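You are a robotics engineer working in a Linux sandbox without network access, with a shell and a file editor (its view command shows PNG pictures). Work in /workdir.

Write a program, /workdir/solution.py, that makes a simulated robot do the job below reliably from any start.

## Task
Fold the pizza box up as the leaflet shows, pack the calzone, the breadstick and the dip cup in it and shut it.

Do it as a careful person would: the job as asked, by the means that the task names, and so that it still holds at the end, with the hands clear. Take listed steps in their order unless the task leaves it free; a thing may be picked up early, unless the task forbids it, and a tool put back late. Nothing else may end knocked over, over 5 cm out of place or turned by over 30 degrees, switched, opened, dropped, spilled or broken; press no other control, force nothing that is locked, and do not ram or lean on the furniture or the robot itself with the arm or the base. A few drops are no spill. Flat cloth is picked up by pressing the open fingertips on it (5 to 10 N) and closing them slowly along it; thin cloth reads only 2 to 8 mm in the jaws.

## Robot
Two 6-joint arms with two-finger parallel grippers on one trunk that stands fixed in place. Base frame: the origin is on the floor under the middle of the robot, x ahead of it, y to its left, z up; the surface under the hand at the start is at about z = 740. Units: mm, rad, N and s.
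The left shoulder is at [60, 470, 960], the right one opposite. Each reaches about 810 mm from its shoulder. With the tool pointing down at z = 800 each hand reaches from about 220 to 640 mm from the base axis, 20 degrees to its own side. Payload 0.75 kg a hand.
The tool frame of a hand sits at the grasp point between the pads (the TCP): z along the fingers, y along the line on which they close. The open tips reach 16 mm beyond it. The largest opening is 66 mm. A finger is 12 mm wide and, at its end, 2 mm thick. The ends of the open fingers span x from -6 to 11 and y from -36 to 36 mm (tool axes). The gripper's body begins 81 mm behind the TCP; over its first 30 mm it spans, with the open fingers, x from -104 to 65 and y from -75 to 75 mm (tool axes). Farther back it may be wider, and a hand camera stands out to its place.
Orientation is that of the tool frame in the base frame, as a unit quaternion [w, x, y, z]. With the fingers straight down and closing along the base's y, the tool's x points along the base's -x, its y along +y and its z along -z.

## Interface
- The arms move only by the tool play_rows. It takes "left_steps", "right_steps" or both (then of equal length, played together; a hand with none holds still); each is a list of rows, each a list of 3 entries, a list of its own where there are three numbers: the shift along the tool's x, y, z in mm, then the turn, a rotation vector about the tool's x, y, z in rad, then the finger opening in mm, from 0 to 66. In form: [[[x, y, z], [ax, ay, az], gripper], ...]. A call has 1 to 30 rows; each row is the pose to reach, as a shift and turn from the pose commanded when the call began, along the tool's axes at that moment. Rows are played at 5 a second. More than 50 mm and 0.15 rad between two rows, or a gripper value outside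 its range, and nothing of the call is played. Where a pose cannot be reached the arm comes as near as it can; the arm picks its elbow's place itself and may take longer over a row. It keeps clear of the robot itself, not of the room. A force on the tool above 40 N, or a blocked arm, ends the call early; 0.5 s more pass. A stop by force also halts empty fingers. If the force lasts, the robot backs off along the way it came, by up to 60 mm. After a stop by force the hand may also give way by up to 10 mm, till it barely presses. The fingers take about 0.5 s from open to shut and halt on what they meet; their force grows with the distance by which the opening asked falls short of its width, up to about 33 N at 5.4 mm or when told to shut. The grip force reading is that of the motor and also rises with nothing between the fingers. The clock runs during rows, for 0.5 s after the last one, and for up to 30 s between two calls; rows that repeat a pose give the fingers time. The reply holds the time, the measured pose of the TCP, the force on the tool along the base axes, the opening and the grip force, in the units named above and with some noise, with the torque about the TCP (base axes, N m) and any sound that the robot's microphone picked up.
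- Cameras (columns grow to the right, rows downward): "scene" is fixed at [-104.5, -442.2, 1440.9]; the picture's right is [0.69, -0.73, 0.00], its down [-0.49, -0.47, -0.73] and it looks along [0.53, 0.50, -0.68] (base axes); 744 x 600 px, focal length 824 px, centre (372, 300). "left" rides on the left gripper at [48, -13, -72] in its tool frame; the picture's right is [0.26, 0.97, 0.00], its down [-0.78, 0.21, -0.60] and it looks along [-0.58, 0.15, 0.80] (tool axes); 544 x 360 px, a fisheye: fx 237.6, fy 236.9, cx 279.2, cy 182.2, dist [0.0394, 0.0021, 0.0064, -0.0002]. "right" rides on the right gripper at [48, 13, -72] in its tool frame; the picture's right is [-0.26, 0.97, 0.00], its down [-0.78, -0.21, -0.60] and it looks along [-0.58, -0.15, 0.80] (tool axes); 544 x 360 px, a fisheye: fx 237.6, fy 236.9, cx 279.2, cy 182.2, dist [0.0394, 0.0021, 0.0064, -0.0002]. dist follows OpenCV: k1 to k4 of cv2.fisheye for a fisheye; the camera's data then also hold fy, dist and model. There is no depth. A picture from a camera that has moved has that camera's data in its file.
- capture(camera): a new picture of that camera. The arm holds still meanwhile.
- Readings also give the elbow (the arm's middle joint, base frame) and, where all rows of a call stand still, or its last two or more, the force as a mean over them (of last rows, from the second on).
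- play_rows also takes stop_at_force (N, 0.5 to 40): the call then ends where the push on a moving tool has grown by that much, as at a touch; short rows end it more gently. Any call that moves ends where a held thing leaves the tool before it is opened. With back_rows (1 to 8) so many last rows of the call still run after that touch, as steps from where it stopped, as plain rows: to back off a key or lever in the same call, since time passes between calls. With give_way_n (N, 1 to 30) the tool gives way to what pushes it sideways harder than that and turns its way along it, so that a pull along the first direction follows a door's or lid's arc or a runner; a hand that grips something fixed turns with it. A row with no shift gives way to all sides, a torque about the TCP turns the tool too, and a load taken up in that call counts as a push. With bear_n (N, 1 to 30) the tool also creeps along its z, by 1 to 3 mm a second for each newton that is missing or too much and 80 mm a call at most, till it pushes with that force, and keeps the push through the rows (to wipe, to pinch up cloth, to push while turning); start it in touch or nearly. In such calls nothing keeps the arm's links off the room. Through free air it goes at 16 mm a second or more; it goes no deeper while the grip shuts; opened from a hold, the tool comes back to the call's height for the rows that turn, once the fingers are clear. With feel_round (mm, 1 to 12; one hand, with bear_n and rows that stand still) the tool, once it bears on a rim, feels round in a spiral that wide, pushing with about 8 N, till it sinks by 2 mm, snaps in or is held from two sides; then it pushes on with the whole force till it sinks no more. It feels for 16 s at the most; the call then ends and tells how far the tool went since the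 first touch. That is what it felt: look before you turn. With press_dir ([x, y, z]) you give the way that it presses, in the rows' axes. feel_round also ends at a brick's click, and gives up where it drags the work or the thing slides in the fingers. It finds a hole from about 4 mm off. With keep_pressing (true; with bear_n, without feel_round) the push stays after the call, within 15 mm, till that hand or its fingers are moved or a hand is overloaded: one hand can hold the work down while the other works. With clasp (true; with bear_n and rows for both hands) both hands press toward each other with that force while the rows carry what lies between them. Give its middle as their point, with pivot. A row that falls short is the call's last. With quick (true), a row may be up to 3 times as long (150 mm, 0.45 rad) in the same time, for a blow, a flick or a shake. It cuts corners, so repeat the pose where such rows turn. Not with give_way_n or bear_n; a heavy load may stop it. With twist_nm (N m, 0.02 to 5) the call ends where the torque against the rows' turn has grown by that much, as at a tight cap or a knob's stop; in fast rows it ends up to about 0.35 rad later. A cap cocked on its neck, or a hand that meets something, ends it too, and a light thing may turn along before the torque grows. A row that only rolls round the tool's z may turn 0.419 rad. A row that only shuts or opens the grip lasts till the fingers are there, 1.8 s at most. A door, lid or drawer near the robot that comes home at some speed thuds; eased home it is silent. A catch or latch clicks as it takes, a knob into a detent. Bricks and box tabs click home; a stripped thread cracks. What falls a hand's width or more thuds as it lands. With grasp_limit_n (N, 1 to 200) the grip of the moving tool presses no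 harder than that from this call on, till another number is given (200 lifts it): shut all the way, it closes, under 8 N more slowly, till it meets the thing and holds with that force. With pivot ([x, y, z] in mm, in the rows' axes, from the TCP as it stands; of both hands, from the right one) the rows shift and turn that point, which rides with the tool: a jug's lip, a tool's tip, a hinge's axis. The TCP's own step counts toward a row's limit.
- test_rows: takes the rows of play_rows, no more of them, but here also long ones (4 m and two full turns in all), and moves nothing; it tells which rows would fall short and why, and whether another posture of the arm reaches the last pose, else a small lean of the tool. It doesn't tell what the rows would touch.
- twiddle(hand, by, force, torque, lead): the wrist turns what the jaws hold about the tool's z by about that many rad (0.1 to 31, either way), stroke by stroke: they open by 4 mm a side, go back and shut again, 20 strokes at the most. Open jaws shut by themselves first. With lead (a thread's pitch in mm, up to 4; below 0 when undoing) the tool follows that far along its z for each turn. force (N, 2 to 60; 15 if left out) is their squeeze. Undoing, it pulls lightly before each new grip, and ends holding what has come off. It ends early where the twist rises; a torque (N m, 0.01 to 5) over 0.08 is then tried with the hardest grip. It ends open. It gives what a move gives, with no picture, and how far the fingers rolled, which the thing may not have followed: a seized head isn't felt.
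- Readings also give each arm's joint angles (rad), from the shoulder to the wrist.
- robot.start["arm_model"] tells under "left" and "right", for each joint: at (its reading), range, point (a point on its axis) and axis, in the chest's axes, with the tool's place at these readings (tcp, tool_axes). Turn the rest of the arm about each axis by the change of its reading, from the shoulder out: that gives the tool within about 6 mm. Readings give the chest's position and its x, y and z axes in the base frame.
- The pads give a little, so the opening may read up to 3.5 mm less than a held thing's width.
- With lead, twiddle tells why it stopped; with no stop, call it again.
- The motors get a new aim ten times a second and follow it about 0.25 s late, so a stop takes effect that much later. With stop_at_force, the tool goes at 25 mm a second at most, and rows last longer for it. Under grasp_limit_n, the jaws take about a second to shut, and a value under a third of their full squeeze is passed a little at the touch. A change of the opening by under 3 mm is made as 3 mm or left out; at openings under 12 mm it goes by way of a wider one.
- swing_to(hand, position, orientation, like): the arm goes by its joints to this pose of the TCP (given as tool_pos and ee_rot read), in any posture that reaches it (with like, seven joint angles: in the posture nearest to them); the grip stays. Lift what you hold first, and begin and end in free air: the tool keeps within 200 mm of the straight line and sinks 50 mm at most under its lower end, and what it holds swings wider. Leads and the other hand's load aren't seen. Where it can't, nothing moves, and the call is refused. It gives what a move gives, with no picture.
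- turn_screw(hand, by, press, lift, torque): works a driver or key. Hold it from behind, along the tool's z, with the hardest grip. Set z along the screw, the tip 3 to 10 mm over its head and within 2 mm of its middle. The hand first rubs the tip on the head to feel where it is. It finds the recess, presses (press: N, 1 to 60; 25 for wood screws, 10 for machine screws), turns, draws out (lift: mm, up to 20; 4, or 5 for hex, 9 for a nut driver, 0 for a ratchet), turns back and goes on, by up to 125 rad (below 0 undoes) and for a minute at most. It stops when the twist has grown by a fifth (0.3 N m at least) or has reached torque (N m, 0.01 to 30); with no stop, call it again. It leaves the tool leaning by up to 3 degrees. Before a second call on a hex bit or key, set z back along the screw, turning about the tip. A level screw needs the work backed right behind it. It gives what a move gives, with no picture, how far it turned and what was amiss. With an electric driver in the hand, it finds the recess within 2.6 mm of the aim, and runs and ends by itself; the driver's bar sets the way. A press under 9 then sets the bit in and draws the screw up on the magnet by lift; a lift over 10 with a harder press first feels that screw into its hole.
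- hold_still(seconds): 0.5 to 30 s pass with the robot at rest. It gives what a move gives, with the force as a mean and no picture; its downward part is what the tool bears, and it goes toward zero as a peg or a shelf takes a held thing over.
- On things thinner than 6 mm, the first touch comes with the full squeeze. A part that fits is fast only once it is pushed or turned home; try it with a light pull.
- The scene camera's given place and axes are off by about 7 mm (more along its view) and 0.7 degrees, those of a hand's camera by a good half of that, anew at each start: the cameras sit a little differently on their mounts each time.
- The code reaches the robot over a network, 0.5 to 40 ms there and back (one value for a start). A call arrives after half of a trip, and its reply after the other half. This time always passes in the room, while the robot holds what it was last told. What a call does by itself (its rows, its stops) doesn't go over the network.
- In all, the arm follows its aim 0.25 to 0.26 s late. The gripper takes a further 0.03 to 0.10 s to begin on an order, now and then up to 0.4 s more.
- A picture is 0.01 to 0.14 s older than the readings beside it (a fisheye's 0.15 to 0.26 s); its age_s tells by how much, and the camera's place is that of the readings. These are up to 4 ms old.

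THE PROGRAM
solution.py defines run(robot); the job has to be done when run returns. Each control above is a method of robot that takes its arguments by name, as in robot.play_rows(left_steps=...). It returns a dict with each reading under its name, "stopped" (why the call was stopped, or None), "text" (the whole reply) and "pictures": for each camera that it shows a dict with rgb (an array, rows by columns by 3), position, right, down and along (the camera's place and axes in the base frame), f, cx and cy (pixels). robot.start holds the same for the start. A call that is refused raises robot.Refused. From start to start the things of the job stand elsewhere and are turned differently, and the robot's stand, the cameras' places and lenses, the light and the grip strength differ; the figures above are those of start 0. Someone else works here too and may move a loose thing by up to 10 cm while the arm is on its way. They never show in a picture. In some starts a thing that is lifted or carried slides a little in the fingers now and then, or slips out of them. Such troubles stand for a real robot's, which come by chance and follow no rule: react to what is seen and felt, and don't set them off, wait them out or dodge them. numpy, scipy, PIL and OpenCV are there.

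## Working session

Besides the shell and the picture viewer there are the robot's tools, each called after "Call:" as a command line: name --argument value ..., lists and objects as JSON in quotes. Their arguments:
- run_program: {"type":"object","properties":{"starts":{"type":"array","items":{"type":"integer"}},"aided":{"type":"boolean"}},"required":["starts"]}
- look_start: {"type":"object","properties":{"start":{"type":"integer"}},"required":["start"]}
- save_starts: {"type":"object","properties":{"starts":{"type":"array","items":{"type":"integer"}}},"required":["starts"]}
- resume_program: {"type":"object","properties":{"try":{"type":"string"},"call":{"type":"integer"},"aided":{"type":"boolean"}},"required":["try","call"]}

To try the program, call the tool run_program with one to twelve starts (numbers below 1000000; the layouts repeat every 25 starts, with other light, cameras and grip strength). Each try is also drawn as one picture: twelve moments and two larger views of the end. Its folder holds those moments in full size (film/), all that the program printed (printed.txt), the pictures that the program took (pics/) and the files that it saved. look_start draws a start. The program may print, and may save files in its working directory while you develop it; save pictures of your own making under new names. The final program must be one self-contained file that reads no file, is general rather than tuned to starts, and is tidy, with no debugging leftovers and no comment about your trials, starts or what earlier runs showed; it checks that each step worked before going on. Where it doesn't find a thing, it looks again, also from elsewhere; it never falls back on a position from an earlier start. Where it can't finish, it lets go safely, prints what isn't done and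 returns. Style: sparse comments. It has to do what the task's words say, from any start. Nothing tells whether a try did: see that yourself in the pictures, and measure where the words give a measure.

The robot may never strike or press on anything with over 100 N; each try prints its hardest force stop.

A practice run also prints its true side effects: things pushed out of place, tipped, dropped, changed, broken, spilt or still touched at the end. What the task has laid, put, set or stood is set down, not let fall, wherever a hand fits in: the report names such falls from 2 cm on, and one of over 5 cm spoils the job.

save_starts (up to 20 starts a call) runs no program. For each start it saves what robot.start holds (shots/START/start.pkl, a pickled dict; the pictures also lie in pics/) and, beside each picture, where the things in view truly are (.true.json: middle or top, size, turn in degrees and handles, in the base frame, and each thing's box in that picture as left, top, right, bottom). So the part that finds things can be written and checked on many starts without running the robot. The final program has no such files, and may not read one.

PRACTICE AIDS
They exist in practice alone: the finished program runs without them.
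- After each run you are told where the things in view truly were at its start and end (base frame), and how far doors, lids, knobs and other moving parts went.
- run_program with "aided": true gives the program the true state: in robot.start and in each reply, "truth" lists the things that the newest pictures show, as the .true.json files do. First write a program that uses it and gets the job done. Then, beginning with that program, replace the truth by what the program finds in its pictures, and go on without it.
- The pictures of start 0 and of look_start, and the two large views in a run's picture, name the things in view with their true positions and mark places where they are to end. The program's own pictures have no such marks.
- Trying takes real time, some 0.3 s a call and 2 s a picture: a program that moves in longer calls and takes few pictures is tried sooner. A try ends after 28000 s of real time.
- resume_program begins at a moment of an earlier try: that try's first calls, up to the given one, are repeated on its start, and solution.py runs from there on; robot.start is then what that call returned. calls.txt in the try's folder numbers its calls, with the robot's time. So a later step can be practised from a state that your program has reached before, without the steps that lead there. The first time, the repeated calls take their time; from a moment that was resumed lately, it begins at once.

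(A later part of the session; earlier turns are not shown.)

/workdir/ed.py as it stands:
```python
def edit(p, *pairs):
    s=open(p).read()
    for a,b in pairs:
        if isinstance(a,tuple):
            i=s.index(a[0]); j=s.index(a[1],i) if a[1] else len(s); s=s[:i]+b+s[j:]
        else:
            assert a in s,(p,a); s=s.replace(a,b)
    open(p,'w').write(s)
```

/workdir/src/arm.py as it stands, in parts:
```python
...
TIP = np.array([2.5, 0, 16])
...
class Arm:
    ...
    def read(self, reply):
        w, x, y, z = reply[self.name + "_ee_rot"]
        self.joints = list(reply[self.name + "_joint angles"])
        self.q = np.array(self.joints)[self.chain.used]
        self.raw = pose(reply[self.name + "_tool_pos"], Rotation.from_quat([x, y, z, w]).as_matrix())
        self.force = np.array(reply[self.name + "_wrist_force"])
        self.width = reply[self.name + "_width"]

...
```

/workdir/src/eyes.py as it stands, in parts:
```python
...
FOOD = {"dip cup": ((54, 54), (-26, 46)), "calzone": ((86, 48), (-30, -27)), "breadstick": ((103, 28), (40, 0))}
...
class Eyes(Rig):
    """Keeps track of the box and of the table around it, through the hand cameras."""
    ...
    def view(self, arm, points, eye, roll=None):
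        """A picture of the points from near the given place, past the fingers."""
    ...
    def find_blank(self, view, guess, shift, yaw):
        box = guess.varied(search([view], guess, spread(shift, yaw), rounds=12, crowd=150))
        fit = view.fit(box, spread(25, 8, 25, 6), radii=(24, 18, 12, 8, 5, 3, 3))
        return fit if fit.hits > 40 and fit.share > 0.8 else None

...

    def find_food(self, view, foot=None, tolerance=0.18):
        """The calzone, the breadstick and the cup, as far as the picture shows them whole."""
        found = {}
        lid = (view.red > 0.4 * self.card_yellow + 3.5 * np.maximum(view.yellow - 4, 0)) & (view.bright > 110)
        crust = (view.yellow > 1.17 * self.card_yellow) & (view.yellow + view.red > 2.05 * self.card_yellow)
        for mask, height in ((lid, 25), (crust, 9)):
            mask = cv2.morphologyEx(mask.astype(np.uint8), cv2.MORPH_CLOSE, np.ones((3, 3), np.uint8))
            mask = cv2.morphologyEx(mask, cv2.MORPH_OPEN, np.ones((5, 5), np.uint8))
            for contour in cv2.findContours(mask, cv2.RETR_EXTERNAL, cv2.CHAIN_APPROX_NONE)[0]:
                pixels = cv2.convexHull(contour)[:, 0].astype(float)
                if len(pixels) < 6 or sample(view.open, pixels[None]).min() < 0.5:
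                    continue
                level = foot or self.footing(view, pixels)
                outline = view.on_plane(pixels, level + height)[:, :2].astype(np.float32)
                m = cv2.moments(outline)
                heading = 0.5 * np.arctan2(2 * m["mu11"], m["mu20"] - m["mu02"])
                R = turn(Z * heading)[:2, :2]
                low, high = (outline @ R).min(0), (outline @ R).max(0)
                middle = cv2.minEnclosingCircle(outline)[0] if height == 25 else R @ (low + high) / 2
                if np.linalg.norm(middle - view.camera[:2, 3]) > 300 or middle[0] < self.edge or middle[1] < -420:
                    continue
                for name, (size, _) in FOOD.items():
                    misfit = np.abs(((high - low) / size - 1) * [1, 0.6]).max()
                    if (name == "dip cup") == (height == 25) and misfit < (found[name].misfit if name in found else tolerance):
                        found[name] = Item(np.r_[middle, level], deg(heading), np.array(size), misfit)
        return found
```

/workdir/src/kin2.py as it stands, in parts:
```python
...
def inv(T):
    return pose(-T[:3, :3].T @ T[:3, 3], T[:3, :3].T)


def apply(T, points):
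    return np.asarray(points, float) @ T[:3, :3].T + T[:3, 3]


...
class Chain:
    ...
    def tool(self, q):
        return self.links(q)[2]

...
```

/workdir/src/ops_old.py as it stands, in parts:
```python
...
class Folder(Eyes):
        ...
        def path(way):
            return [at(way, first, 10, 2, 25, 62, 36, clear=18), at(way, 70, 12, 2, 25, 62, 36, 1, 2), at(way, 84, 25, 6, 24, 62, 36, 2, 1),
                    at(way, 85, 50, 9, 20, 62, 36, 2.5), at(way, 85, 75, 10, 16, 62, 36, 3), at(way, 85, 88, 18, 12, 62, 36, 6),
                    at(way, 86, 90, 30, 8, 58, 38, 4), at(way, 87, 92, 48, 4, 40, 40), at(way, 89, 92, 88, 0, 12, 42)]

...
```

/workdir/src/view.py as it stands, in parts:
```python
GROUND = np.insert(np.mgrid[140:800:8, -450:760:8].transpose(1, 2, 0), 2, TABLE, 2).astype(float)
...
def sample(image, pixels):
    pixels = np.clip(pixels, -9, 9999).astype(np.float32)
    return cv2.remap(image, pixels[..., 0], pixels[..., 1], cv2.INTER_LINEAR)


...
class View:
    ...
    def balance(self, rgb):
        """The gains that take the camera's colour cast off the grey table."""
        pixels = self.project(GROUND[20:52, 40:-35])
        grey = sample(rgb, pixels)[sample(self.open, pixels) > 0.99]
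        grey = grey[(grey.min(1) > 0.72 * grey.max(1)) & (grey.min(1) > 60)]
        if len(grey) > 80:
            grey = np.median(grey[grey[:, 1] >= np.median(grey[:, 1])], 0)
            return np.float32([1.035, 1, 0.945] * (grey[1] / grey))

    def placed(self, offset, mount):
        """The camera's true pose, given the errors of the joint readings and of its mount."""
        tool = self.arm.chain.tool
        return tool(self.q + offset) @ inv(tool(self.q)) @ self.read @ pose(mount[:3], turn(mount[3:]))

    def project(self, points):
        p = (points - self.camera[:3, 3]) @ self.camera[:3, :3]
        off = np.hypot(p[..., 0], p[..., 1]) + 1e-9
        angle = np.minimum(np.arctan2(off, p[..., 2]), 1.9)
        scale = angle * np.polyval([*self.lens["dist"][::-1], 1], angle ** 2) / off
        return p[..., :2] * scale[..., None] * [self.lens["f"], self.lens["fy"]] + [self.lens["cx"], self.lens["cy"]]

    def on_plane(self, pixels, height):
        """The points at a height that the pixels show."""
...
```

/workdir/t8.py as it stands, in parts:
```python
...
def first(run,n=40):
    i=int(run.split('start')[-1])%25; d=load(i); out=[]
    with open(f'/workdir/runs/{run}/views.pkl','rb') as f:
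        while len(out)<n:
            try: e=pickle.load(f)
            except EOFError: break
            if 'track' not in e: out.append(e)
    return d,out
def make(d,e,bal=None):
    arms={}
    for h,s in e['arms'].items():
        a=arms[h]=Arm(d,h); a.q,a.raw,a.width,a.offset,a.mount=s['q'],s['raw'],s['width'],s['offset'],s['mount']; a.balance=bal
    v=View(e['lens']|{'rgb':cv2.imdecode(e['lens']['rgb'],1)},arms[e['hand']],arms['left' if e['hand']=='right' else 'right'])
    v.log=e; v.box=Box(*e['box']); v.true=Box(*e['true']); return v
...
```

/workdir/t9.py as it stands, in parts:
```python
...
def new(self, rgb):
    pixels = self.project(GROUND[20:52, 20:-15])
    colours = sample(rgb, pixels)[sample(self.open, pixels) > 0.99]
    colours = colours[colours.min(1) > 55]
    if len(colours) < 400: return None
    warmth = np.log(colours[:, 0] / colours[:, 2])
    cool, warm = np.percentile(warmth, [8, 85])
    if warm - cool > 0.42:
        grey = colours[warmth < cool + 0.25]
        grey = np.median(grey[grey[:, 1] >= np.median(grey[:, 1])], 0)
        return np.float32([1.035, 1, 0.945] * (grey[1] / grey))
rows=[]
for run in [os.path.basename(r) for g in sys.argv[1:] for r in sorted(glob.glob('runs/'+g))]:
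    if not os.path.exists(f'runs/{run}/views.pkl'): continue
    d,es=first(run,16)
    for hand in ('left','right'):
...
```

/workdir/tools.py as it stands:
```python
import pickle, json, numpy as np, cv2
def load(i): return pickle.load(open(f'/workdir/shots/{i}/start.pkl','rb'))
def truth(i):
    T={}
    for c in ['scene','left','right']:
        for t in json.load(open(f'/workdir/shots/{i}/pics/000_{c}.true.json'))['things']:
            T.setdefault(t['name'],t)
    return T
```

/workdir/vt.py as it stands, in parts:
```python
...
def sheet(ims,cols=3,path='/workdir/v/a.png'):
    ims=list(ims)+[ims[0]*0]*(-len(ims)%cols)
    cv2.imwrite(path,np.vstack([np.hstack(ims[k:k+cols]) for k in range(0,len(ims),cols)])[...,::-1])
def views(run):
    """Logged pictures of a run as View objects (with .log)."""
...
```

```bash
cd /workdir; python3 - <<'P'
from ed import edit
edit('src/view.py', (('''        pixels = self.project(GROUND[20:52, 40:-35])''','''    def placed('''), '''        pixels = self.project(GROUND[20:52, 20:-15])
        colours = sample(rgb, pixels)[sample(self.open, pixels) > 0.99]
        colours = colours[colours.min(1) > 55]
        if len(colours) < 400:
            return None
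        warmth = np.log(colours[:, 0] / colours[:, 2])
        table, card = np.percentile(warmth, [8, 85])
        if card - table < 0.42:
            return None
        grey = colours[warmth < table + 0.25]
        grey = np.median(grey[grey[:, 1] >= np.median(grey[:, 1])], 0)
        return np.float32([1.035, 1, 0.945] * (grey[1] / grey))

'''))
P
sed -n 38,58p src/view.py
cat > t10.py <<'E'
from t8 import *
exec(open("/workdir/src/eyes.py").read())
d,es=first(sys.argv[1],24); bal=None; e0=Eyes.__new__(Eyes); ims=[]; lv=[]
vs=[]
for e in es:
    if e['hand']!='right': continue
    v=make(d,e,bal); bal=v.arm.balance; vs.append(v)
e0.card_yellow=np.median([v.level for v in vs]); e0.edge=176; print(e0.card_yellow,bal)
for v in vs[:9]:
    f=e0.find_blank(v,v.box,25,6); e0.box=v.box
    food=e0.find_food(v)
    print(v.log['call'],f and (f.hits,f.shown),{n:(it.foot.round().tolist(),round(it.misfit,2)) for n,it in food.items()})
    ims.append(np.uint8(np.dstack([np.clip(v.vote,0,1)*255,((v.yellow > 1.17 * e0.card_yellow) & (v.yellow + v.red > 2.05 * e0.card_yellow))*255,((v.red > 0.4 * e0.card_yellow + 3.5 * np.maximum(v.yellow - 4, 0)) & (v.bright > 110))*255])))
sheet(ims[:4],2)
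E
python3 t10.py 094_start219
```

```text
        self.coarse = cv2.resize(self.vote, np.array(self.vote.shape[::-1]) // 2, interpolation=cv2.INTER_AREA)

    def balance(self, rgb):
        """The gains that take the camera's colour cast off the grey table."""
        pixels = self.project(GROUND[20:52, 20:-15])
        colours = sample(rgb, pixels)[sample(self.open, pixels) > 0.99]
        colours = colours[colours.min(1) > 55]
        if len(colours) < 400:
            return None
        warmth = np.log(colours[:, 0] / colours[:, 2])
        table, card = np.percentile(warmth, [8, 85])
        if card - table < 0.42:
            return None
        grey = colours[warmth < table + 0.25]
        grey = np.median(grey[grey[:, 1] >= np.median(grey[:, 1])], 0)
        return np.float32([1.035, 1, 0.945] * (grey[1] / grey))

    def placed(self, offset, mount):
        """The camera's true pose, given the errors of the joint readings and of its mount."""
        tool = self.arm.chain.tool
        return tool(self.q + offset) @ inv(tool(self.q)) @ self.read @ pose(mount[:3], turn(mount[3:]))
53.49773 [0.8 1.  1.2]
21 (np.int64(121), np.int64(123)) {'calzone': ([408.0, -272.0, 750.0], np.float64(0.03))}
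23 (np.int64(141), np.int64(142)) {'dip cup': ([504.0, -149.0, 750.0], np.float64(0.08)), 'breadstick': ([452.0, -202.0, 750.0], np.float64(0.07))}
26 (np.int64(89), np.int64(89)) {'dip cup': ([537.0, -161.0, 750.0], np.float64(0.04))}
28 (np.int64(110), np.int64(114)) {}
30 (np.int64(152), np.int64(152)) {}
32 (np.int64(132), np.int64(134)) {'dip cup': ([518.0, -139.0, 750.0], np.float64(0.03))}
34 (np.int64(106), np.int64(110)) {}
37 (np.int64(108), np.int64(108)) {}
39 (np.int64(159), np.int64(160)) {}
```

View /workdir/v/a.png

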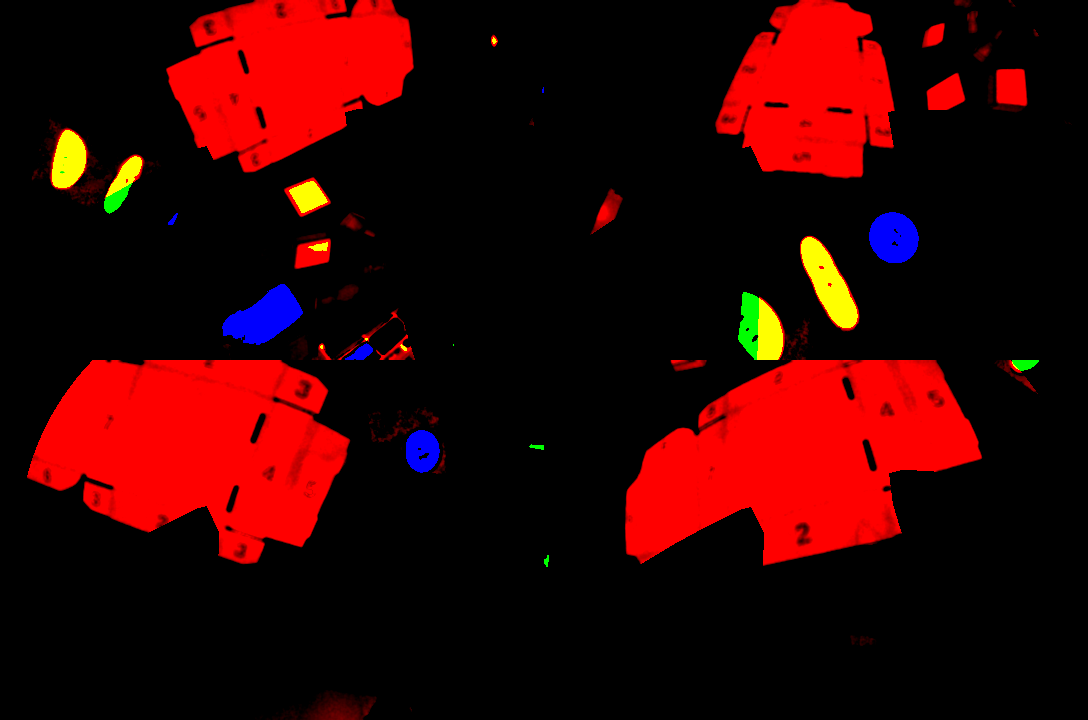

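```bash
cd /workdir; cat > t11.py <<'E'
from t8 import *
exec(open("/workdir/src/eyes.py").read())
vs=views(sys.argv[1]); e0=Eyes.__new__(Eyes)
e0.card_yellow=np.median([v.level for v in vs[:14] if v.log['hand']=='right']); print(e0.card_yellow)
ims=[]
for v in vs:
    if v.log['call'] in map(int,sys.argv[2:]):
        ims.append(v.lens['rgb'])
        if v.log['call']<45: ims.append(np.uint8(np.dstack([np.clip(v.vote,0,1)*255,((v.yellow > 1.17 * e0.card_yellow) & (v.yellow + v.red > 2.05 * e0.card_yellow))*255,v.red*0]))); print(v.level)
sheet(ims,2)
E
python3 t11.py 094_start203 38 200 204 220 225 227
```

```text
52.56846
59.195045
```

View /workdir/v/a.png

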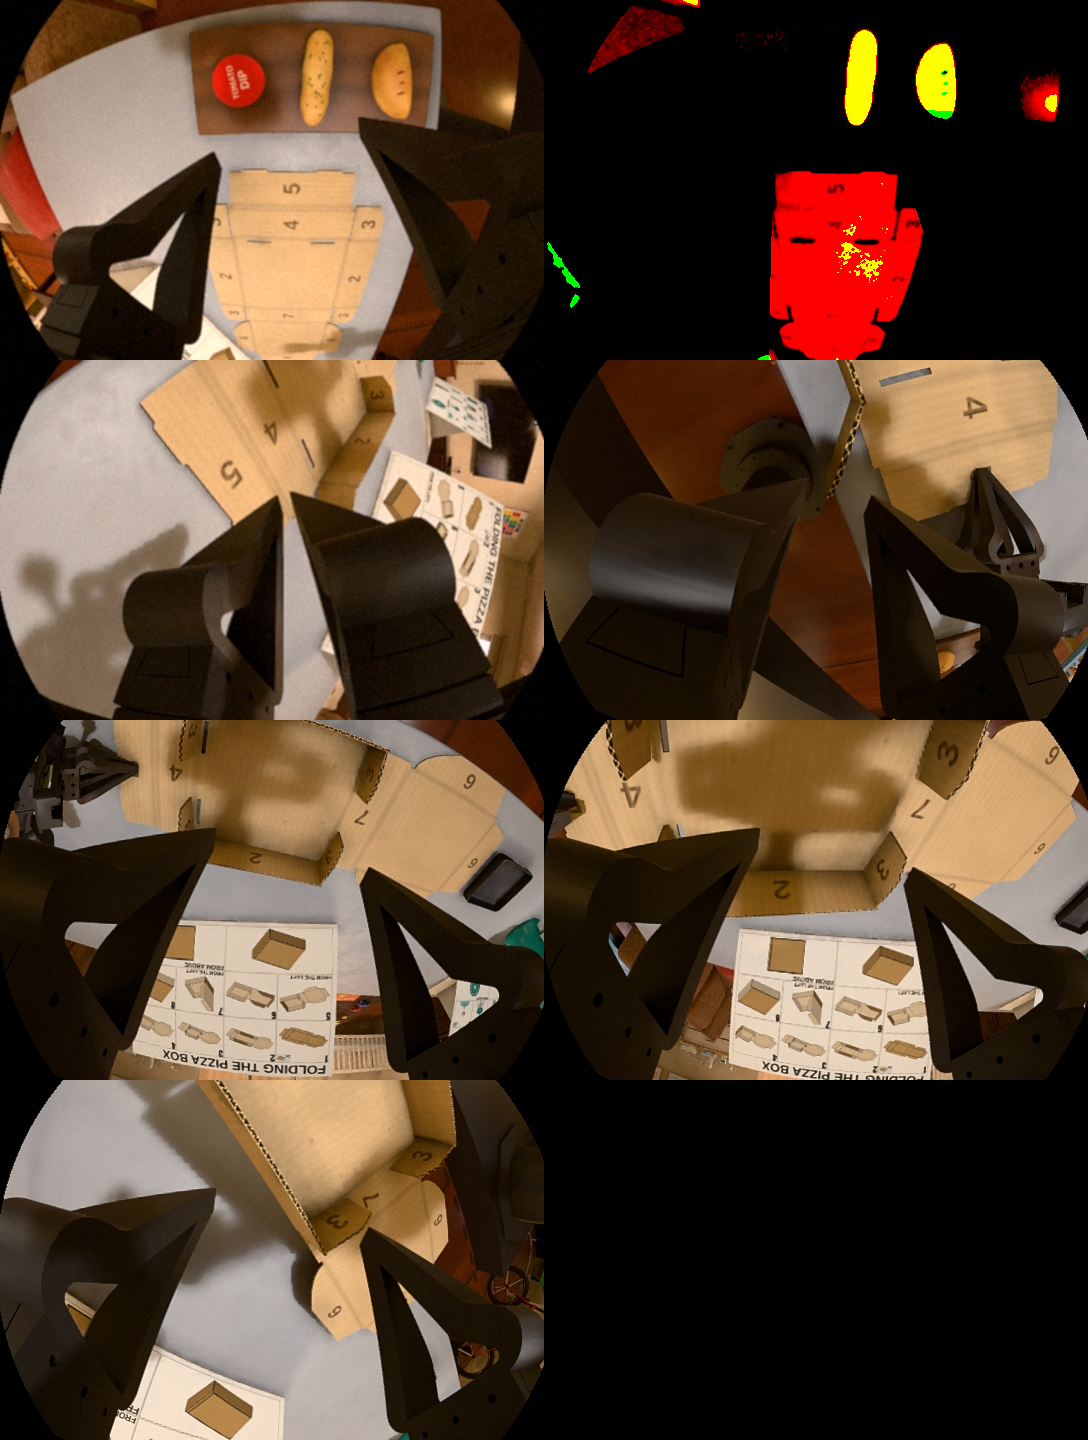

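```bash
cd /workdir; python3 - <<'P'
import glob,re,collections
rows=[]
for f in sorted(glob.glob('runs/0[789]*_start*/log.txt')):
    L=open(f).read().splitlines(); plan=''
    for i,l in enumerate(L):
        if 'plan hold' in l: plan=l.split('box')[-1]
        m=re.match(r'\s+(\d+) hold:\d+ (.) e\[(-?\d+),(-?\d+),(-?\d+)\] F\[(-?\d+),(-?\d+),(-?\d+)\] w([\d.]+)',l)
        if m and int(m[8])>12: rows.append((f.split('/')[1],int(m[1]),m[2],plan,[int(m[k]) for k in (3,4,5)],[int(m[k]) for k in (6,7,8)],float(m[9])))
print(len(rows))
print(collections.Counter(round(r[6]) for r in rows))
print(collections.Counter(r[4][2] for r in rows))
for r in rows:
    if r[6]<4.2: print(r)
P
grep -l "let_go.*tilt" runs/*/log.txt; grep -h "let_go.*tilt" runs/*/log.txt | cut -c1-140 | head -20
```

```text
435
Counter({6: 160, 4: 96, 3: 66, 5: 56, 7: 34, 2: 23})
Counter({0: 147, -1: 136, -2: 83, 1: 33, -3: 17, 2: 11, -4: 6, 3: 2})
('071_start0', 166, 'R', '', [0, -1, -2], [0, -2, 22], 3.0)
('072_start0', 226, 'L', '', [1, 0, -1], [-4, 2, 22], 3.8)
('073_start0', 226, 'L', '', [1, 0, 0], [-5, 2, 23], 3.8)
('074_start0', 226, 'L', '', [2, 0, -1], [-2, 0, 22], 3.8)
('076_start0', 212, 'L', '', [1, -2, -1], [-1, -2, 24], 3.0)
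('076_start0', 282, 'L', '', [0, 0, -1], [-1, 1, 21], 3.2)
('076_start0', 327, 'L', '', [1, 1, -1], [-2, 1, 21], 3.5)
('079_start1', 199, 'R', '', [0, 0, 1], [4, 3, 22], 3.1)
('079_start1', 266, 'L', '', [1, 0, 0], [1, 0, 23], 3.9)
('079_start14', 200, 'L', '', [1, -2, -1], [2, -3, 24], 3.7)
('079_start6', 189, 'L', '', [0, -1, -2], [0, -3, 21], 3.1)
('079_start6', 216, 'L', '', [1, 1, -2], [-4, 2, 20], 3.4)
('080_start14', 176, 'R', '', [1, -1, -1], [4, 0, 23], 3.4)
('080_start14', 220, 'L', '', [2, 0, 0], [3, -2, 24], 3.4)
('080_start14', 241, 'L', '', [1, 1, 0], [-1, 4, 24], 4.1)
('080_start15', 251, 'L', '', [0, 0, -2], [1, -2, 21], 2.9)
('080_start22', 254, 'L', '', [1, 2, 0], [-3, 2, 22], 3.9)
('080_start4', 236, 'L', '', [1, 0, -1], [-2, -1, 22], 4.0)
('081_start1', 279, 'R', '', [0, -1, 1], [-8, -9, 25], 3.1)
('081_start1', 331, 'L', '', [0, -2, 0], [1, -1, 23], 2.3)
('081_start1', 353, 'L', '', [1, 0, 0], [-2, -1, 22], 3.5)
('081_start11', 259, 'L', '', [0, -1, 0], [-1, -3, 23], 3.1)
('081_start12', 187, 'R', '', [2, 0, -2], [8, 8, 17], 2.5)
('081_start12', 234, 'L', '', [0, -1, -1], [1, -3, 24], 2.9)
('081_start16', 300, 'L', '', [-1, 0, -3], [1, -2, 20], 2.8)
('081_start2', 192, 'R', '', [0, 0, -1], [-2, -2, 20], 4.1)
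('081_start2', 244, 'L', '', [0, -2, -1], [0, -2, 22], 3.8)
('081_start2', 265, 'L', '', [1, 0, -1], [-3, 2, 23], 3.5)
('081_start24', 309, 'L', '', [1, -1, -1], [2, -2, 26], 3.4)
('081_start24', 329, 'L', '', [2, 1, 0], [0, 1, 19], 3.8)
('081_start3', 185, 'R', '', [2, -1, -1], [7, 5, 19], 3.1)
('081_start3', 234, 'L', '', [1, -1, 0], [0, 0, 26], 3.6)
('081_start3', 248, 'L', '', [0, -1, -1], [0, -3, 22], 2.1)
('081_start5', 304, 'L', '', [0, -2, 0], [1, -2, 26], 3.4)
('081_start5', 324, 'L', '', [2, -2, 0], [1, 0, 23], 3.8)
('081_start7', 205, 'R', '', [0, -2, -2], [1, -1, 22], 3.3)
('081_start7', 276, 'L', '', [1, -1, 0], [3, -2, 25], 3.0)
('081_start7', 296, 'L', '', [0, 1, 0], [-1, 2, 24], 4.1)
('081_start8', 237, 'R', '', [0, -1, -2], [3, 1, 22], 3.4)
('081_start8', 322, 'L', '', [0, 0, -2], [-1, 0, 23], 2.5)
('087_start10', 257, 'L', ' [(0, -114)]', [1, -1, 0], [0, -2, 24], 2.6)
('087_start12', 225, 'L', ' [(0, -114)]', [2, -1, -1], [1, -1, 24], 2.9)
('087_start12', 269, 'L', ' [(0, 60)]', [1, 1, -1], [-6, 4, 29], 4.0)
('087_start13', 207, 'R', ' [(55, -175)]', [0, 0, -1], [3, 2, 17], 3.2)
('087_start13', 259, 'L', ' [(0, -114)]', [2, -2, 1], [3, -4, 23], 3.4)
('087_start13', 280, 'L', ' [(0, 60)]', [2, 1, 1], [-1, -1, 22], 3.1)
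('087_start16', 292, 'L', ' [(0, -114)]', [1, -1, -1], [1, -3, 21], 2.5)
('087_start16', 333, 'L', ' [(0, 60)]', [0, 0, 0], [-3, 0, 21], 3.8)
('087_start17', 163, 'R', ' [(55, -175)]', [0, 0, -1], [-1, -2, 22], 2.9)
('087_start17', 233, 'L', ' [(0, -114)]', [1, -2, 2], [-1, -3, 24], 2.3)
('087_start17', 380, 'R', ' [(0, 35)]', [0, -1, -1], [1, 1, 19], 4.1)
('087_start18', 230, 'R', ' [(55, -175)]', [0, -1, -2], [1, 0, 21], 3.0)
('087_start18', 279, 'L', ' [(0, -114)]', [0, -2, 0], [1, 0, 26], 3.0)
('087_start18', 300, 'L', ' [(0, 60)]', [1, 0, 1], [-3, 2, 24], 2.0)
('087_start19', 184, 'R', ' [(55, -175)]', [-1, 0, -1], [4, 2, 23], 3.5)
('087_start19', 263, 'L', ' [(0, -114)]', [0, -3, -1], [4, -2, 23], 3.8)
('087_start20', 201, 'R', ' [(55, -175)]', [0, -1, -2], [6, 5, 21], 3.8)
('087_start20', 217, 'R', ' [(55, -175)]', [-1, 1, -3], [5, 3, 21], 2.9)
('087_start20', 233, 'R', ' [(-55, -175)]', [0, -1, -1], [-3, -3, 23], 3.8)
('087_start20', 287, 'R', ' [(55, -175)]', [0, -1, -2], [-6, -6, 22], 3.5)
('087_start20', 319, 'R', ' [(55, -175)]', [0, -1, -2], [0, -1, 21], 3.8)
('087_start20', 335, 'R', ' [(55, -175)]', [0, -1, -2], [0, -2, 21], 3.5)
('087_start20', 373, 'R', ' [(-55, -175)]', [0, -1, -2], [0, -4, 23], 3.5)
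('087_start20', 389, 'R', ' [(-55, -175)]', [0, -1, -1], [-2, -6, 24], 3.8)
('087_start20', 449, 'R', ' [(55, -175)]', [-1, -1, -2], [5, 3, 21], 3.2)
('087_start3', 165, 'R', ' [(55, -175)]', [-2, 0, -2], [-2, -1, 21], 3.6)
('087_start3', 229, 'L', ' [(0, -114)]', [0, -1, -1], [-2, -2, 22], 3.4)
('087_start3', 273, 'L', ' [(0, 60)]', [1, 0, -1], [2, 0, 18], 2.9)
('087_start6', 240, 'R', ' [(-55, -175)]', [2, -2, -3], [1, 3, 17], 4.1)
('087_start6', 256, 'R', ' [(-55, -175)]', [-1, -2, -3], [-1, -2, 20], 4.1)
('087_start6', 331, 'L', ' [(0, -114)]', [0, 0, -2], [-2, 0, 24], 2.4)
('087_start8', 198, 'R', ' [(55, -175)]', [-1, -1, -3], [-5, -5, 23], 3.9)
('087_start8', 269, 'L', ' [(0, -114)]', [1, -1, 0], [0, 0, 26], 2.5)
('087_start8', 534, 'R', ' [(0, 35)]', [-1, 0, -2], [-1, 0, 19], 3.9)
('087_start9', 247, 'L', ' [(0, -114)]', [1, 0, 0], [0, 0, 26], 3.6)
('087_start9', 399, 'R', ' [(0, 35)]', [0, 1, -1], [7, 12, 20], 4.0)
('088_start20', 234, 'L', ' [(0, -114)]', [0, 0, -1], [-1, -1, 25], 2.6)
('088_start21', 239, 'L', ' [(0, -114)]', [1, -1, 0], [0, -2, 23], 3.3)
('088_start21', 261, 'L', ' [(0, 60)]', [0, 1, 0], [0, 1, 23], 4.1)
('088_start28', 162, 'R', ' [(55, -175)]', [1, -2, -2], [6, 4, 21], 3.6)
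('088_start28', 245, 'L', ' [(0, -114)]', [2, -1, 0], [3, -2, 21], 3.6)
('088_start31', 202, 'R', ' [(55, -175)]', [1, -2, -4], [6, 4, 19], 3.1)
('088_start31', 257, 'L', ' [(0, -114)]', [-1, -1, -2], [0, -3, 21], 2.7)
('088_start31', 277, 'L', ' [(0, 60)]', [0, 1, -2], [-2, -1, 19], 3.4)
('088_start39', 202, 'R', ' [(55, -175)]', [0, -1, -1], [3, -1, 24], 4.1)
('088_start39', 232, 'R', ' [(55, -175)]', [0, -1, -1], [-1, -2, 20], 3.8)
('088_start39', 248, 'R', ' [(55, -175)]', [-1, 0, -1], [0, 1, 21], 3.2)
('088_start39', 302, 'R', ' [(55, -175)]', [-1, -1, -1], [-3, -4, 24], 4.1)
('088_start39', 359, 'R', ' [(0, -170)]', [-1, -1, -1], [-5, -7, 24], 3.2)
('088_start39', 435, 'L', ' [(0, 60)]', [1, 1, 1], [-6, 3, 26], 2.7)
('088_start46', 257, 'R', ' [(55, -175)]', [0, -1, -2], [-3, -2, 20], 3.0)
('088_start46', 328, 'L', ' [(0, -114)]', [1, -1, -1], [-2, -1, 25], 2.1)
('088_start47', 181, 'R', ' [(55, -175)]', [1, -1, -2], [2, 2, 20], 2.7)
('088_start47', 208, 'R', ' [(-55, -175)]', [-2, -1, -3], [-5, -6, 23], 2.3)
('088_start47', 224, 'R', ' [(55, -175)]', [0, -1, -2], [2, 2, 20], 2.3)
('088_start47', 240, 'R', ' [(55, -175)]', [0, -3, -2], [-4, -5, 23], 2.7)
('088_start47', 262, 'R', ' [(55, -175)]', [0, -2, -2], [-9, -9, 26], 3.5)
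('088_start47', 278, 'R', ' [(55, -175)]', [0, -2, -2], [-8, -9, 25], 3.5)
('088_start47', 294, 'R', ' [(55, -175)]', [0, -2, -2], [-2, -2, 21], 2.7)
('088_start47', 319, 'R', ' [(55, -175)]', [1, -2, -2], [-5, -5, 22], 2.7)
('088_start47', 376, 'L', ' [(0, -114)]', [-1, -2, -1], [0, -1, 24], 2.7)
('088_start47', 398, 'L', ' [(0, 60)]', [1, 1, -1], [-1, 3, 22], 3.1)
('091_start20', 220, 'L', ' [(0, -114)]', [-1, -2, -2], [2, -2, 23], 3.2)
('091_start20', 241, 'L', ' [(0, 60)]', [0, 1, -1], [1, 2, 21], 3.8)
('091_start21', 195, 'R', ' [(55, -175)]', [0, 0, -1], [6, 6, 22], 4.1)
('091_start21', 258, 'L', ' [(0, -114)]', [0, -2, 0], [-1, -2, 24], 3.7)
('091_start23', 241, 'L', ' [(0, -114)]', [0, -3, -1], [-2, -2, 24], 3.9)
('091_start26', 192, 'R', ' [(55, -175)]', [2, 0, 0], [6, 6, 18], 1.9)
('091_start26', 219, 'R', ' [(0, -170)]', [0, 0, 0], [-1, -3, 23], 3.8)
('091_start26', 253, 'L', ' [(0, -114)]', [0, -2, 0], [2, -1, 27], 3.4)
('091_start26', 273, 'L', ' [(0, 60)]', [1, 0, 0], [-6, 2, 26], 3.0)
('091_start29', 210, 'R', ' [(55, -175)]', [-1, 1, 0], [1, -1, 22], 3.4)
('091_start29', 255, 'L', ' [(0, -114)]', [2, 0, 0], [1, -2, 25], 3.4)
('091_start30', 223, 'R', ' [(55, -175)]', [1, 0, -2], [-1, -1, 21], 3.5)
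('091_start30', 269, 'L', ' [(0, -114)]', [1, 0, -1], [0, -2, 24], 2.8)
('091_start39', 295, 'L', ' [(0, -114)]', [1, -1, 0], [1, -2, 25], 3.8)
('091_start39', 317, 'L', ' [(0, 60)]', [1, 1, 0], [-2, -1, 21], 3.8)
('091_start40', 165, 'R', ' [(0, -115)]', [2, -1, -1], [-7, -9, 24], 2.8)
('091_start40', 227, 'R', ' [(55, -175)]', [-2, -1, -1], [-1, -3, 23], 3.6)
('091_start40', 275, 'L', ' [(0, -114)]', [-1, -2, -1], [1, 0, 24], 3.6)
('091_start45', 207, 'R', ' [(55, -175)]', [2, 0, -2], [9, 7, 17], 3.2)
('091_start45', 272, 'L', ' [(0, -114)]', [1, 0, -1], [0, -2, 22], 2.8)
('091_start45', 294, 'L', ' [(0, 60)]', [1, 0, -1], [-2, 0, 20], 3.8)
('091_start49', 207, 'R', ' [(55, -175)]', [2, -1, -2], [-4, -4, 22], 3.0)
('091_start49', 278, 'L', ' [(0, -114)]', [1, -1, -1], [-1, -1, 24], 2.5)
('091_start49', 300, 'L', ' [(0, 60)]', [2, 0, 0], [-4, 4, 25], 3.8)
('094_start200', 225, 'R', ' [(55, -175)]', [1, -1, -2], [3, 2, 20], 3.1)
('094_start200', 270, 'L', ' [(0, -114)]', [0, 0, -2], [0, 0, 23], 2.2)
('094_start200', 290, 'L', ' [(0, 60)]', [-1, 1, -1], [-2, 2, 23], 3.7)
('094_start202', 210, 'R', ' [(55, -175)]', [-2, 0, -1], [0, -1, 21], 3.2)
('094_start202', 260, 'L', ' [(0, -114)]', [-1, -1, -2], [1, -2, 25], 1.8)
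('094_start202', 282, 'L', ' [(0, 60)]', [-1, -1, -2], [1, 0, 22], 2.5)
('094_start203', 130, 'R', ' [(-55, -175)]', [1, -1, -2], [-2, -6, 27], 2.9)
('094_start203', 202, 'R', ' [(0, -170)]', [0, -2, -2], [-5, -7, 23], 2.5)
('094_start206', 185, 'R', ' [(55, -175)]', [0, -1, -4], [4, 4, 18], 3.4)
('094_start206', 239, 'L', ' [(0, -114)]', [0, -1, -1], [-2, -1, 22], 2.7)
('094_start209', 197, 'R', ' [(55, -175)]', [-1, -1, -3], [2, 1, 21], 2.4)
('094_start209', 240, 'L', ' [(0, -114)]', [1, -2, -1], [3, -4, 23], 2.7)
('094_start209', 260, 'L', ' [(0, 60)]', [0, 1, 0], [-2, 3, 23], 3.2)
('094_start210', 206, 'R', ' [(55, -175)]', [0, 0, 0], [-4, -4, 24], 3.8)
('094_start212', 205, 'R', ' [(55, -175)]', [1, -2, -3], [4, 2, 17], 3.8)
('094_start213', 190, 'R', ' [(55, -175)]', [-1, 0, -2], [-4, -5, 22], 3.1)
('094_start213', 233, 'L', ' [(0, -114)]', [1, -2, 1], [-1, 1, 27], 2.3)
('094_start213', 254, 'L', ' [(0, 60)]', [2, 0, 2], [-2, 3, 26], 2.2)
('094_start216', 257, 'R', ' [(0, -115)]', [1, -1, -1], [-6, -10, 27], 3.4)
('094_start216', 402, 'L', ' [(0, -114)]', [0, -1, 0], [-2, 1, 26], 2.8)
('094_start221', 248, 'L', ' [(0, -114)]', [0, -1, 0], [4, -4, 21], 2.5)
('094_start222', 172, 'R', ' [(55, -175)]', [0, -2, -2], [2, 1, 20], 3.6)
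('094_start222', 218, 'L', ' [(0, -114)]', [1, -1, -1], [5, -4, 22], 2.4)
('094_start222', 241, 'L', ' [(0, 60)]', [-1, 0, -1], [-6, 3, 24], 3.6)
runs/094_start203/log.txt
  221 let_go:1073 R e[0,1,1] F[7,11,-7] w5.2/0 @=394,293,-1 tilt11 fr=1 to=1 ba=3 li=3
```

```bash
cd /workdir; python3 - <<'P'
from vt import *
vs={v.log['call']:v for v in views('094_start203')}
ims=[]
for c,(x0,y0) in ((204,(390,70)),(211,None),(220,(70,0)),(225,(0,30))) if 0 else ((204,(390,70)),(220,(70,0)),(225,(0,30))):
    im=vs[c].lens['rgb'][y0:y0+100,x0:x0+100]; im=np.uint8(255*(im/255)**.6)
    ims.append(cv2.resize(im,None,fx=4,fy=4,interpolation=cv2.INTER_CUBIC))
sheet(ims,3)
v=vs[220]; a=v.log['arms']['right']; arm=Arm(load(3),'right'); T=arm.chain.tool(a['q']+a['offset'])@inv(arm.chain.tool(a['q']))@a['raw']
print(T.round(2)); print(apply(inv(v.true.place),apply(T,TIP)))
P
ls runs/094_start203/film
```

```text
[[ -1.    0.1   0.2 402.7]
 [  0.2   0.6   0.7 154.9]
 [ -0.    0.8  -0.7 753.7]
 [  0.    0.    0.    1. ]]
[  -1.8 -161.7    3.3]
00_0s.png
01_26s.png
02_64s.png
03_93s.png
04_122s.png
05_168s.png
06_224s.png
07_285s.png
08_361s.png
09_450s.png
10_564s.png
11_665s.png
```

View /workdir/v/a.png

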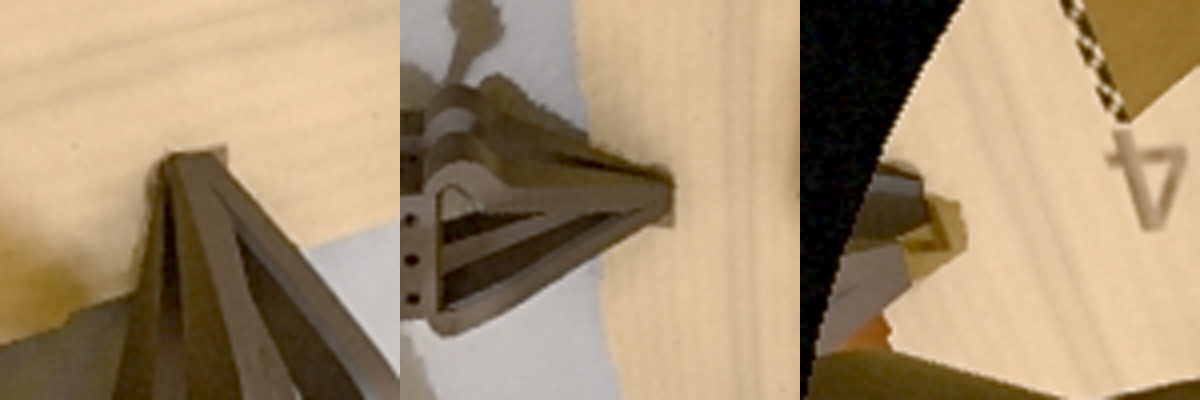

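```bash
cd /workdir; cat > t12.py <<'E'
from t8 import *
exec(open("/workdir/src/eyes.py").read())
from multiprocessing import Pool
def work(run):
    vs=views(run); out=[]
    cy=np.median([v.level for v in vs[:16] if v.log['hand']=='right' and v.log['where'].startswith('survey')] or [0])
    if not cy: return out
    for v in vs:
        if v.log['hand']!='right': continue
        T=v.log['T']
        green=v.bright-v.red
        crust=(v.yellow>1.17*cy)&(v.yellow+v.red>2.05*cy)
        mask=cv2.morphologyEx(crust.astype(np.uint8),cv2.MORPH_CLOSE,np.ones((3,3),np.uint8)); mask=cv2.morphologyEx(mask,cv2.MORPH_OPEN,np.ones((5,5),np.uint8))
        for c in cv2.findContours(mask,cv2.RETR_EXTERNAL,cv2.CHAIN_APPROX_NONE)[0]:
            px=cv2.convexHull(c)[:,0].astype(float)
            if len(px)<6 or sample(v.open,px[None]).min()<.5: continue
            o=v.on_plane(px,755)[:,:2].astype(np.float32); (cx,cy_),(a,b),_=cv2.minAreaRect(o); a,b=max(a,b),min(a,b)
            if not(60<a<130 and 18<b<68) or np.hypot(cx-v.camera[0,3],cy_-v.camera[1,3])>300 or cx<170: continue
            d=min([np.hypot(cx-T[n]['centre'][0],cy_-T[n]['centre'][1]) for n in('calzone','breadstick') if n in T]+[999])
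            m=cv2.fillPoly(np.zeros_like(mask),[c],1)>0
            out.append((run,v.log['call'],v.log['where'],d,cv2.contourArea(c)/cv2.contourArea(px.astype(np.float32)),np.median(v.yellow[m]/green[m]),np.median(v.yellow[m])/cy,cx,cy_))
    return out
if __name__=='__main__':
    cv2.setNumThreads(1)
    runs=[os.path.basename(r) for g in sys.argv[1:] for r in sorted(glob.glob('runs/'+g))]
    R=sum(Pool(2).map(work,runs,1),[]); pickle.dump(R,open('v/food.pkl','wb'))
    A=np.array([r[3:7] for r in R]); t=A[:,0]<35
    np.set_printoptions(precision=2)
    print(t.sum(),(~t).sum())
    for k,n in((1,'solid'),(2,'sat'),(3,'rel')): print(n,'true',np.percentile(A[t,k],[0,1,5,50,100]),'false',np.percentile(A[~t,k],[0,25,50,75,100]))
    for r in [r for r in R if r[3]>=35 and not r[2].startswith('survey')][:25]: print(r[0],r[1],r[2],np.array(r[3:]))
E
time python3 t12.py '094_*' '091_*' '088_*'
```

```text
739 20
solid true [0.67 0.79 0.89 0.97 0.99] false [0.59 0.78 0.84 0.93 0.98]
sat true [0.43 0.45 0.46 0.59 0.85] false [0.32 0.5  0.55 0.62 0.8 ]
rel true [1.26 1.29 1.32 1.44 1.71] false [1.18 1.22 1.23 1.25 1.35]
094_start206 515 seek_food:1760 [372.3    0.96   0.48   1.25 652.48 198.5 ]
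094_start221 321 inspect:925 [189.45   0.77   0.48   1.2  489.42 106.42]
094_start221 625 seek_food:1760 [123.93   0.93   0.5    1.25 476.92  67.58]
094_start222 260 inspect:925 [447.6    0.83   0.58   1.22 422.8  235.08]
094_start222 260 inspect:925 [292.28   0.9    0.56   1.25 534.41  93.27]
094_start222 266 inspect:925 [296.91   0.93   0.57   1.29 533.05  97.91]
094_start222 471 seek_food:1760 [254.95   0.83   0.54   1.23 533.7   55.95]
094_start222 488 seek_food:1760 [136.25   0.82   0.55   1.22 532.27  57.04]
094_start222 492 seek_food:1760 [130.84   0.9    0.54   1.28 530.86  41.77]
094_start222 518 inspect:925 [ 87.86   0.91   0.8    1.35 544.5   88.62]
091_start21 193 glance:915 [216.4    0.71   0.62   1.23 487.91 133.39]
091_start23 139 glance:915 [317.91   0.75   0.62   1.21 324.85 193.23]
091_start23 277 inspect:930 [275.05   0.79   0.58   1.23 250.24 145.74]
091_start26 151 glance:915 [309.73   0.62   0.67   1.24 500.58  99.51]
091_start26 190 glance:915 [416.24   0.97   0.73   1.25 499.94 206.91]
091_start26 287 glance:915 [322.73   0.78   0.68   1.23 288.    87.61]
091_start26 478 put_in:1507 [ 182.6     0.98    0.42    1.26  191.92 -200.5 ]
088_start21 780 seek_food:1741 [227.93   0.86   0.51   1.22 478.88 144.82]
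088_start48 184 glance:912 [164.89   0.59   0.32   1.18 409.65  34.59]
real	0m22.584s
user	0m39.404s
sys	0m3.340s
```

```bash
cd /workdir; cp src/eyes.py /tmp/eyes_old.py; python3 - <<'P'
from ed import edit
edit('src/eyes.py', ('''                for name, (size, _) in FOOD.items():
                    misfit = np.abs(((high - low) / size - 1) * [1, 0.6]).max()
''', '''                doubt = 0 if mask is lid else self.paleness(view, pixels)
                for name, (size, _) in FOOD.items():
                    misfit = np.abs(((high - low) / size - 1) * [1, 0.6]).max() + doubt
'''), ('''        for mask, height in ((lid, 25), (crust, 9)):
            mask = cv2.morphologyEx(mask.astype(np.uint8), cv2.MORPH_CLOSE, np.ones((3, 3), np.uint8))
            mask = cv2.morphologyEx(mask, cv2.MORPH_OPEN, np.ones((5, 5), np.uint8))
            for contour in cv2.findContours(mask, cv2.RETR_EXTERNAL, cv2.CHAIN_APPROX_NONE)[0]:
''', '''        for mask, height in ((lid, 25), (crust, 9)):
            blobs = cv2.morphologyEx(mask.astype(np.uint8), cv2.MORPH_CLOSE, np.ones((3, 3), np.uint8))
            blobs = cv2.morphologyEx(blobs, cv2.MORPH_OPEN, np.ones((5, 5), np.uint8))
            for contour in cv2.findContours(blobs, cv2.RETR_EXTERNAL, cv2.CHAIN_APPROX_NONE)[0]:
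'''), ('''cv2.minEnclosingCircle(outline)[0] if height == 25 else''', '''cv2.minEnclosingCircle(outline)[0] if mask is lid else'''),
('''(name == "dip cup") == (height == 25) and''', '''(name == "dip cup") == (mask is lid) and'''),
('''    def find_food(''', '''    def paleness(self, view, pixels):
        """By how much an outline's inside is too pale for crust, as brightly lit card is."""
        inside = cv2.fillConvexPoly(np.zeros(view.red.shape, np.uint8), pixels.astype(np.int32), 1)
        return 2.5 * max(0, 1.29 - np.median(view.yellow[inside > 0]) / self.card_yellow)

    def find_food('''))
P
cat > t13.py <<'E'
from t8 import *
from multiprocessing import Pool
G1=dict(globals()); exec(open("/tmp/eyes_old.py").read(),G1); G2=dict(globals()); exec(open("/workdir/src/eyes.py").read(),G2)
def work(run):
    vs=views(run); out=[]
    cy=np.median([v.level for v in vs[:16] if v.log['hand']=='right' and v.log['where'].startswith('survey')] or [0])
    if not cy: return out
    for v in vs:
        if v.log['hand']!='right' or v.log['where'].startswith('survey'): continue
        T=v.log['T']; res=[]
        for g in (G1,G2):
            e=g['Eyes'].__new__(g['Eyes']); e.card_yellow=cy; e.edge=176; e.box=v.box
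            res.append({n:(np.linalg.norm(it.foot[:2]-T[n]['centre'][:2])<30,it.misfit) for n,it in e.find_food(v).items() if n in T})
        out.append((run,v.log['call'],v.log['where'],*res))
    return out
if __name__=='__main__':
    cv2.setNumThreads(1)
    runs=[os.path.basename(r) for g in sys.argv[1:] for r in sorted(glob.glob('runs/'+g))]
    R=sum(Pool(2).map(work,runs,1),[])
    for k in (3,4): print('true',sum(ok for r in R for ok,_ in r[k].values()),'false',sum(not ok for r in R for ok,_ in r[k].values()))
    for r in R:
        if {n:o for n,(o,_) in r[3].items()}!={n:o for n,(o,_) in r[4].items()} or not all(o for o,_ in r[4].values()): print(*r[:3],*[{n[:3]:(bool(o),round(float(m),2)) for n,(o,m) in x.items() if n!='dip cup' or not o} for x in r[3:]])
E
python3 t13.py '094_*' '091_*' '088_*' '087_*' | head -40
```

```text
true 1169 false 13
true 1166 false 6
094_start221 321 inspect:925 {'bre': (False, 0.16)} {}
094_start221 655 glance:910 {'cal': (True, 0.15), 'bre': (True, 0.08)} {'bre': (True, 0.08)}
094_start222 260 inspect:925 {'cal': (False, 0.09)} {}
094_start222 266 inspect:925 {'cal': (False, 0.12)} {'cal': (False, 0.13)}
094_start222 492 seek_food:1760 {'cal': (True, 0.07), 'bre': (False, 0.14)} {'cal': (True, 0.07)}
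091_start21 193 glance:915 {'bre': (False, 0.15)} {}
091_start23 139 glance:915 {'cal': (False, 0.13)} {}
091_start30 525 seek_food:1763 {'cal': (False, 0.17), 'bre': (True, 0.18)} {'cal': (False, 0.17), 'bre': (True, 0.18)}
091_start40 311 inspect:930 {'cal': (True, 0.16)} {}
091_start40 315 inspect:930 {'cal': (True, 0.14)} {}
088_start48 184 glance:912 {'cal': (False, 0.12)} {}
087_start13 205 glance:894 {'bre': (False, 0.1)} {}
087_start16 149 glance:894 {'cal': (False, 0.04)} {'cal': (False, 0.09)}
087_start6 254 glance:894 {'cal': (False, 0.09)} {'cal': (False, 0.15)}
087_start6 270 glance:894 {'bre': (False, 0.17), 'cal': (False, 0.03)} {'bre': (False, 0.17), 'cal': (False, 0.09)}
```

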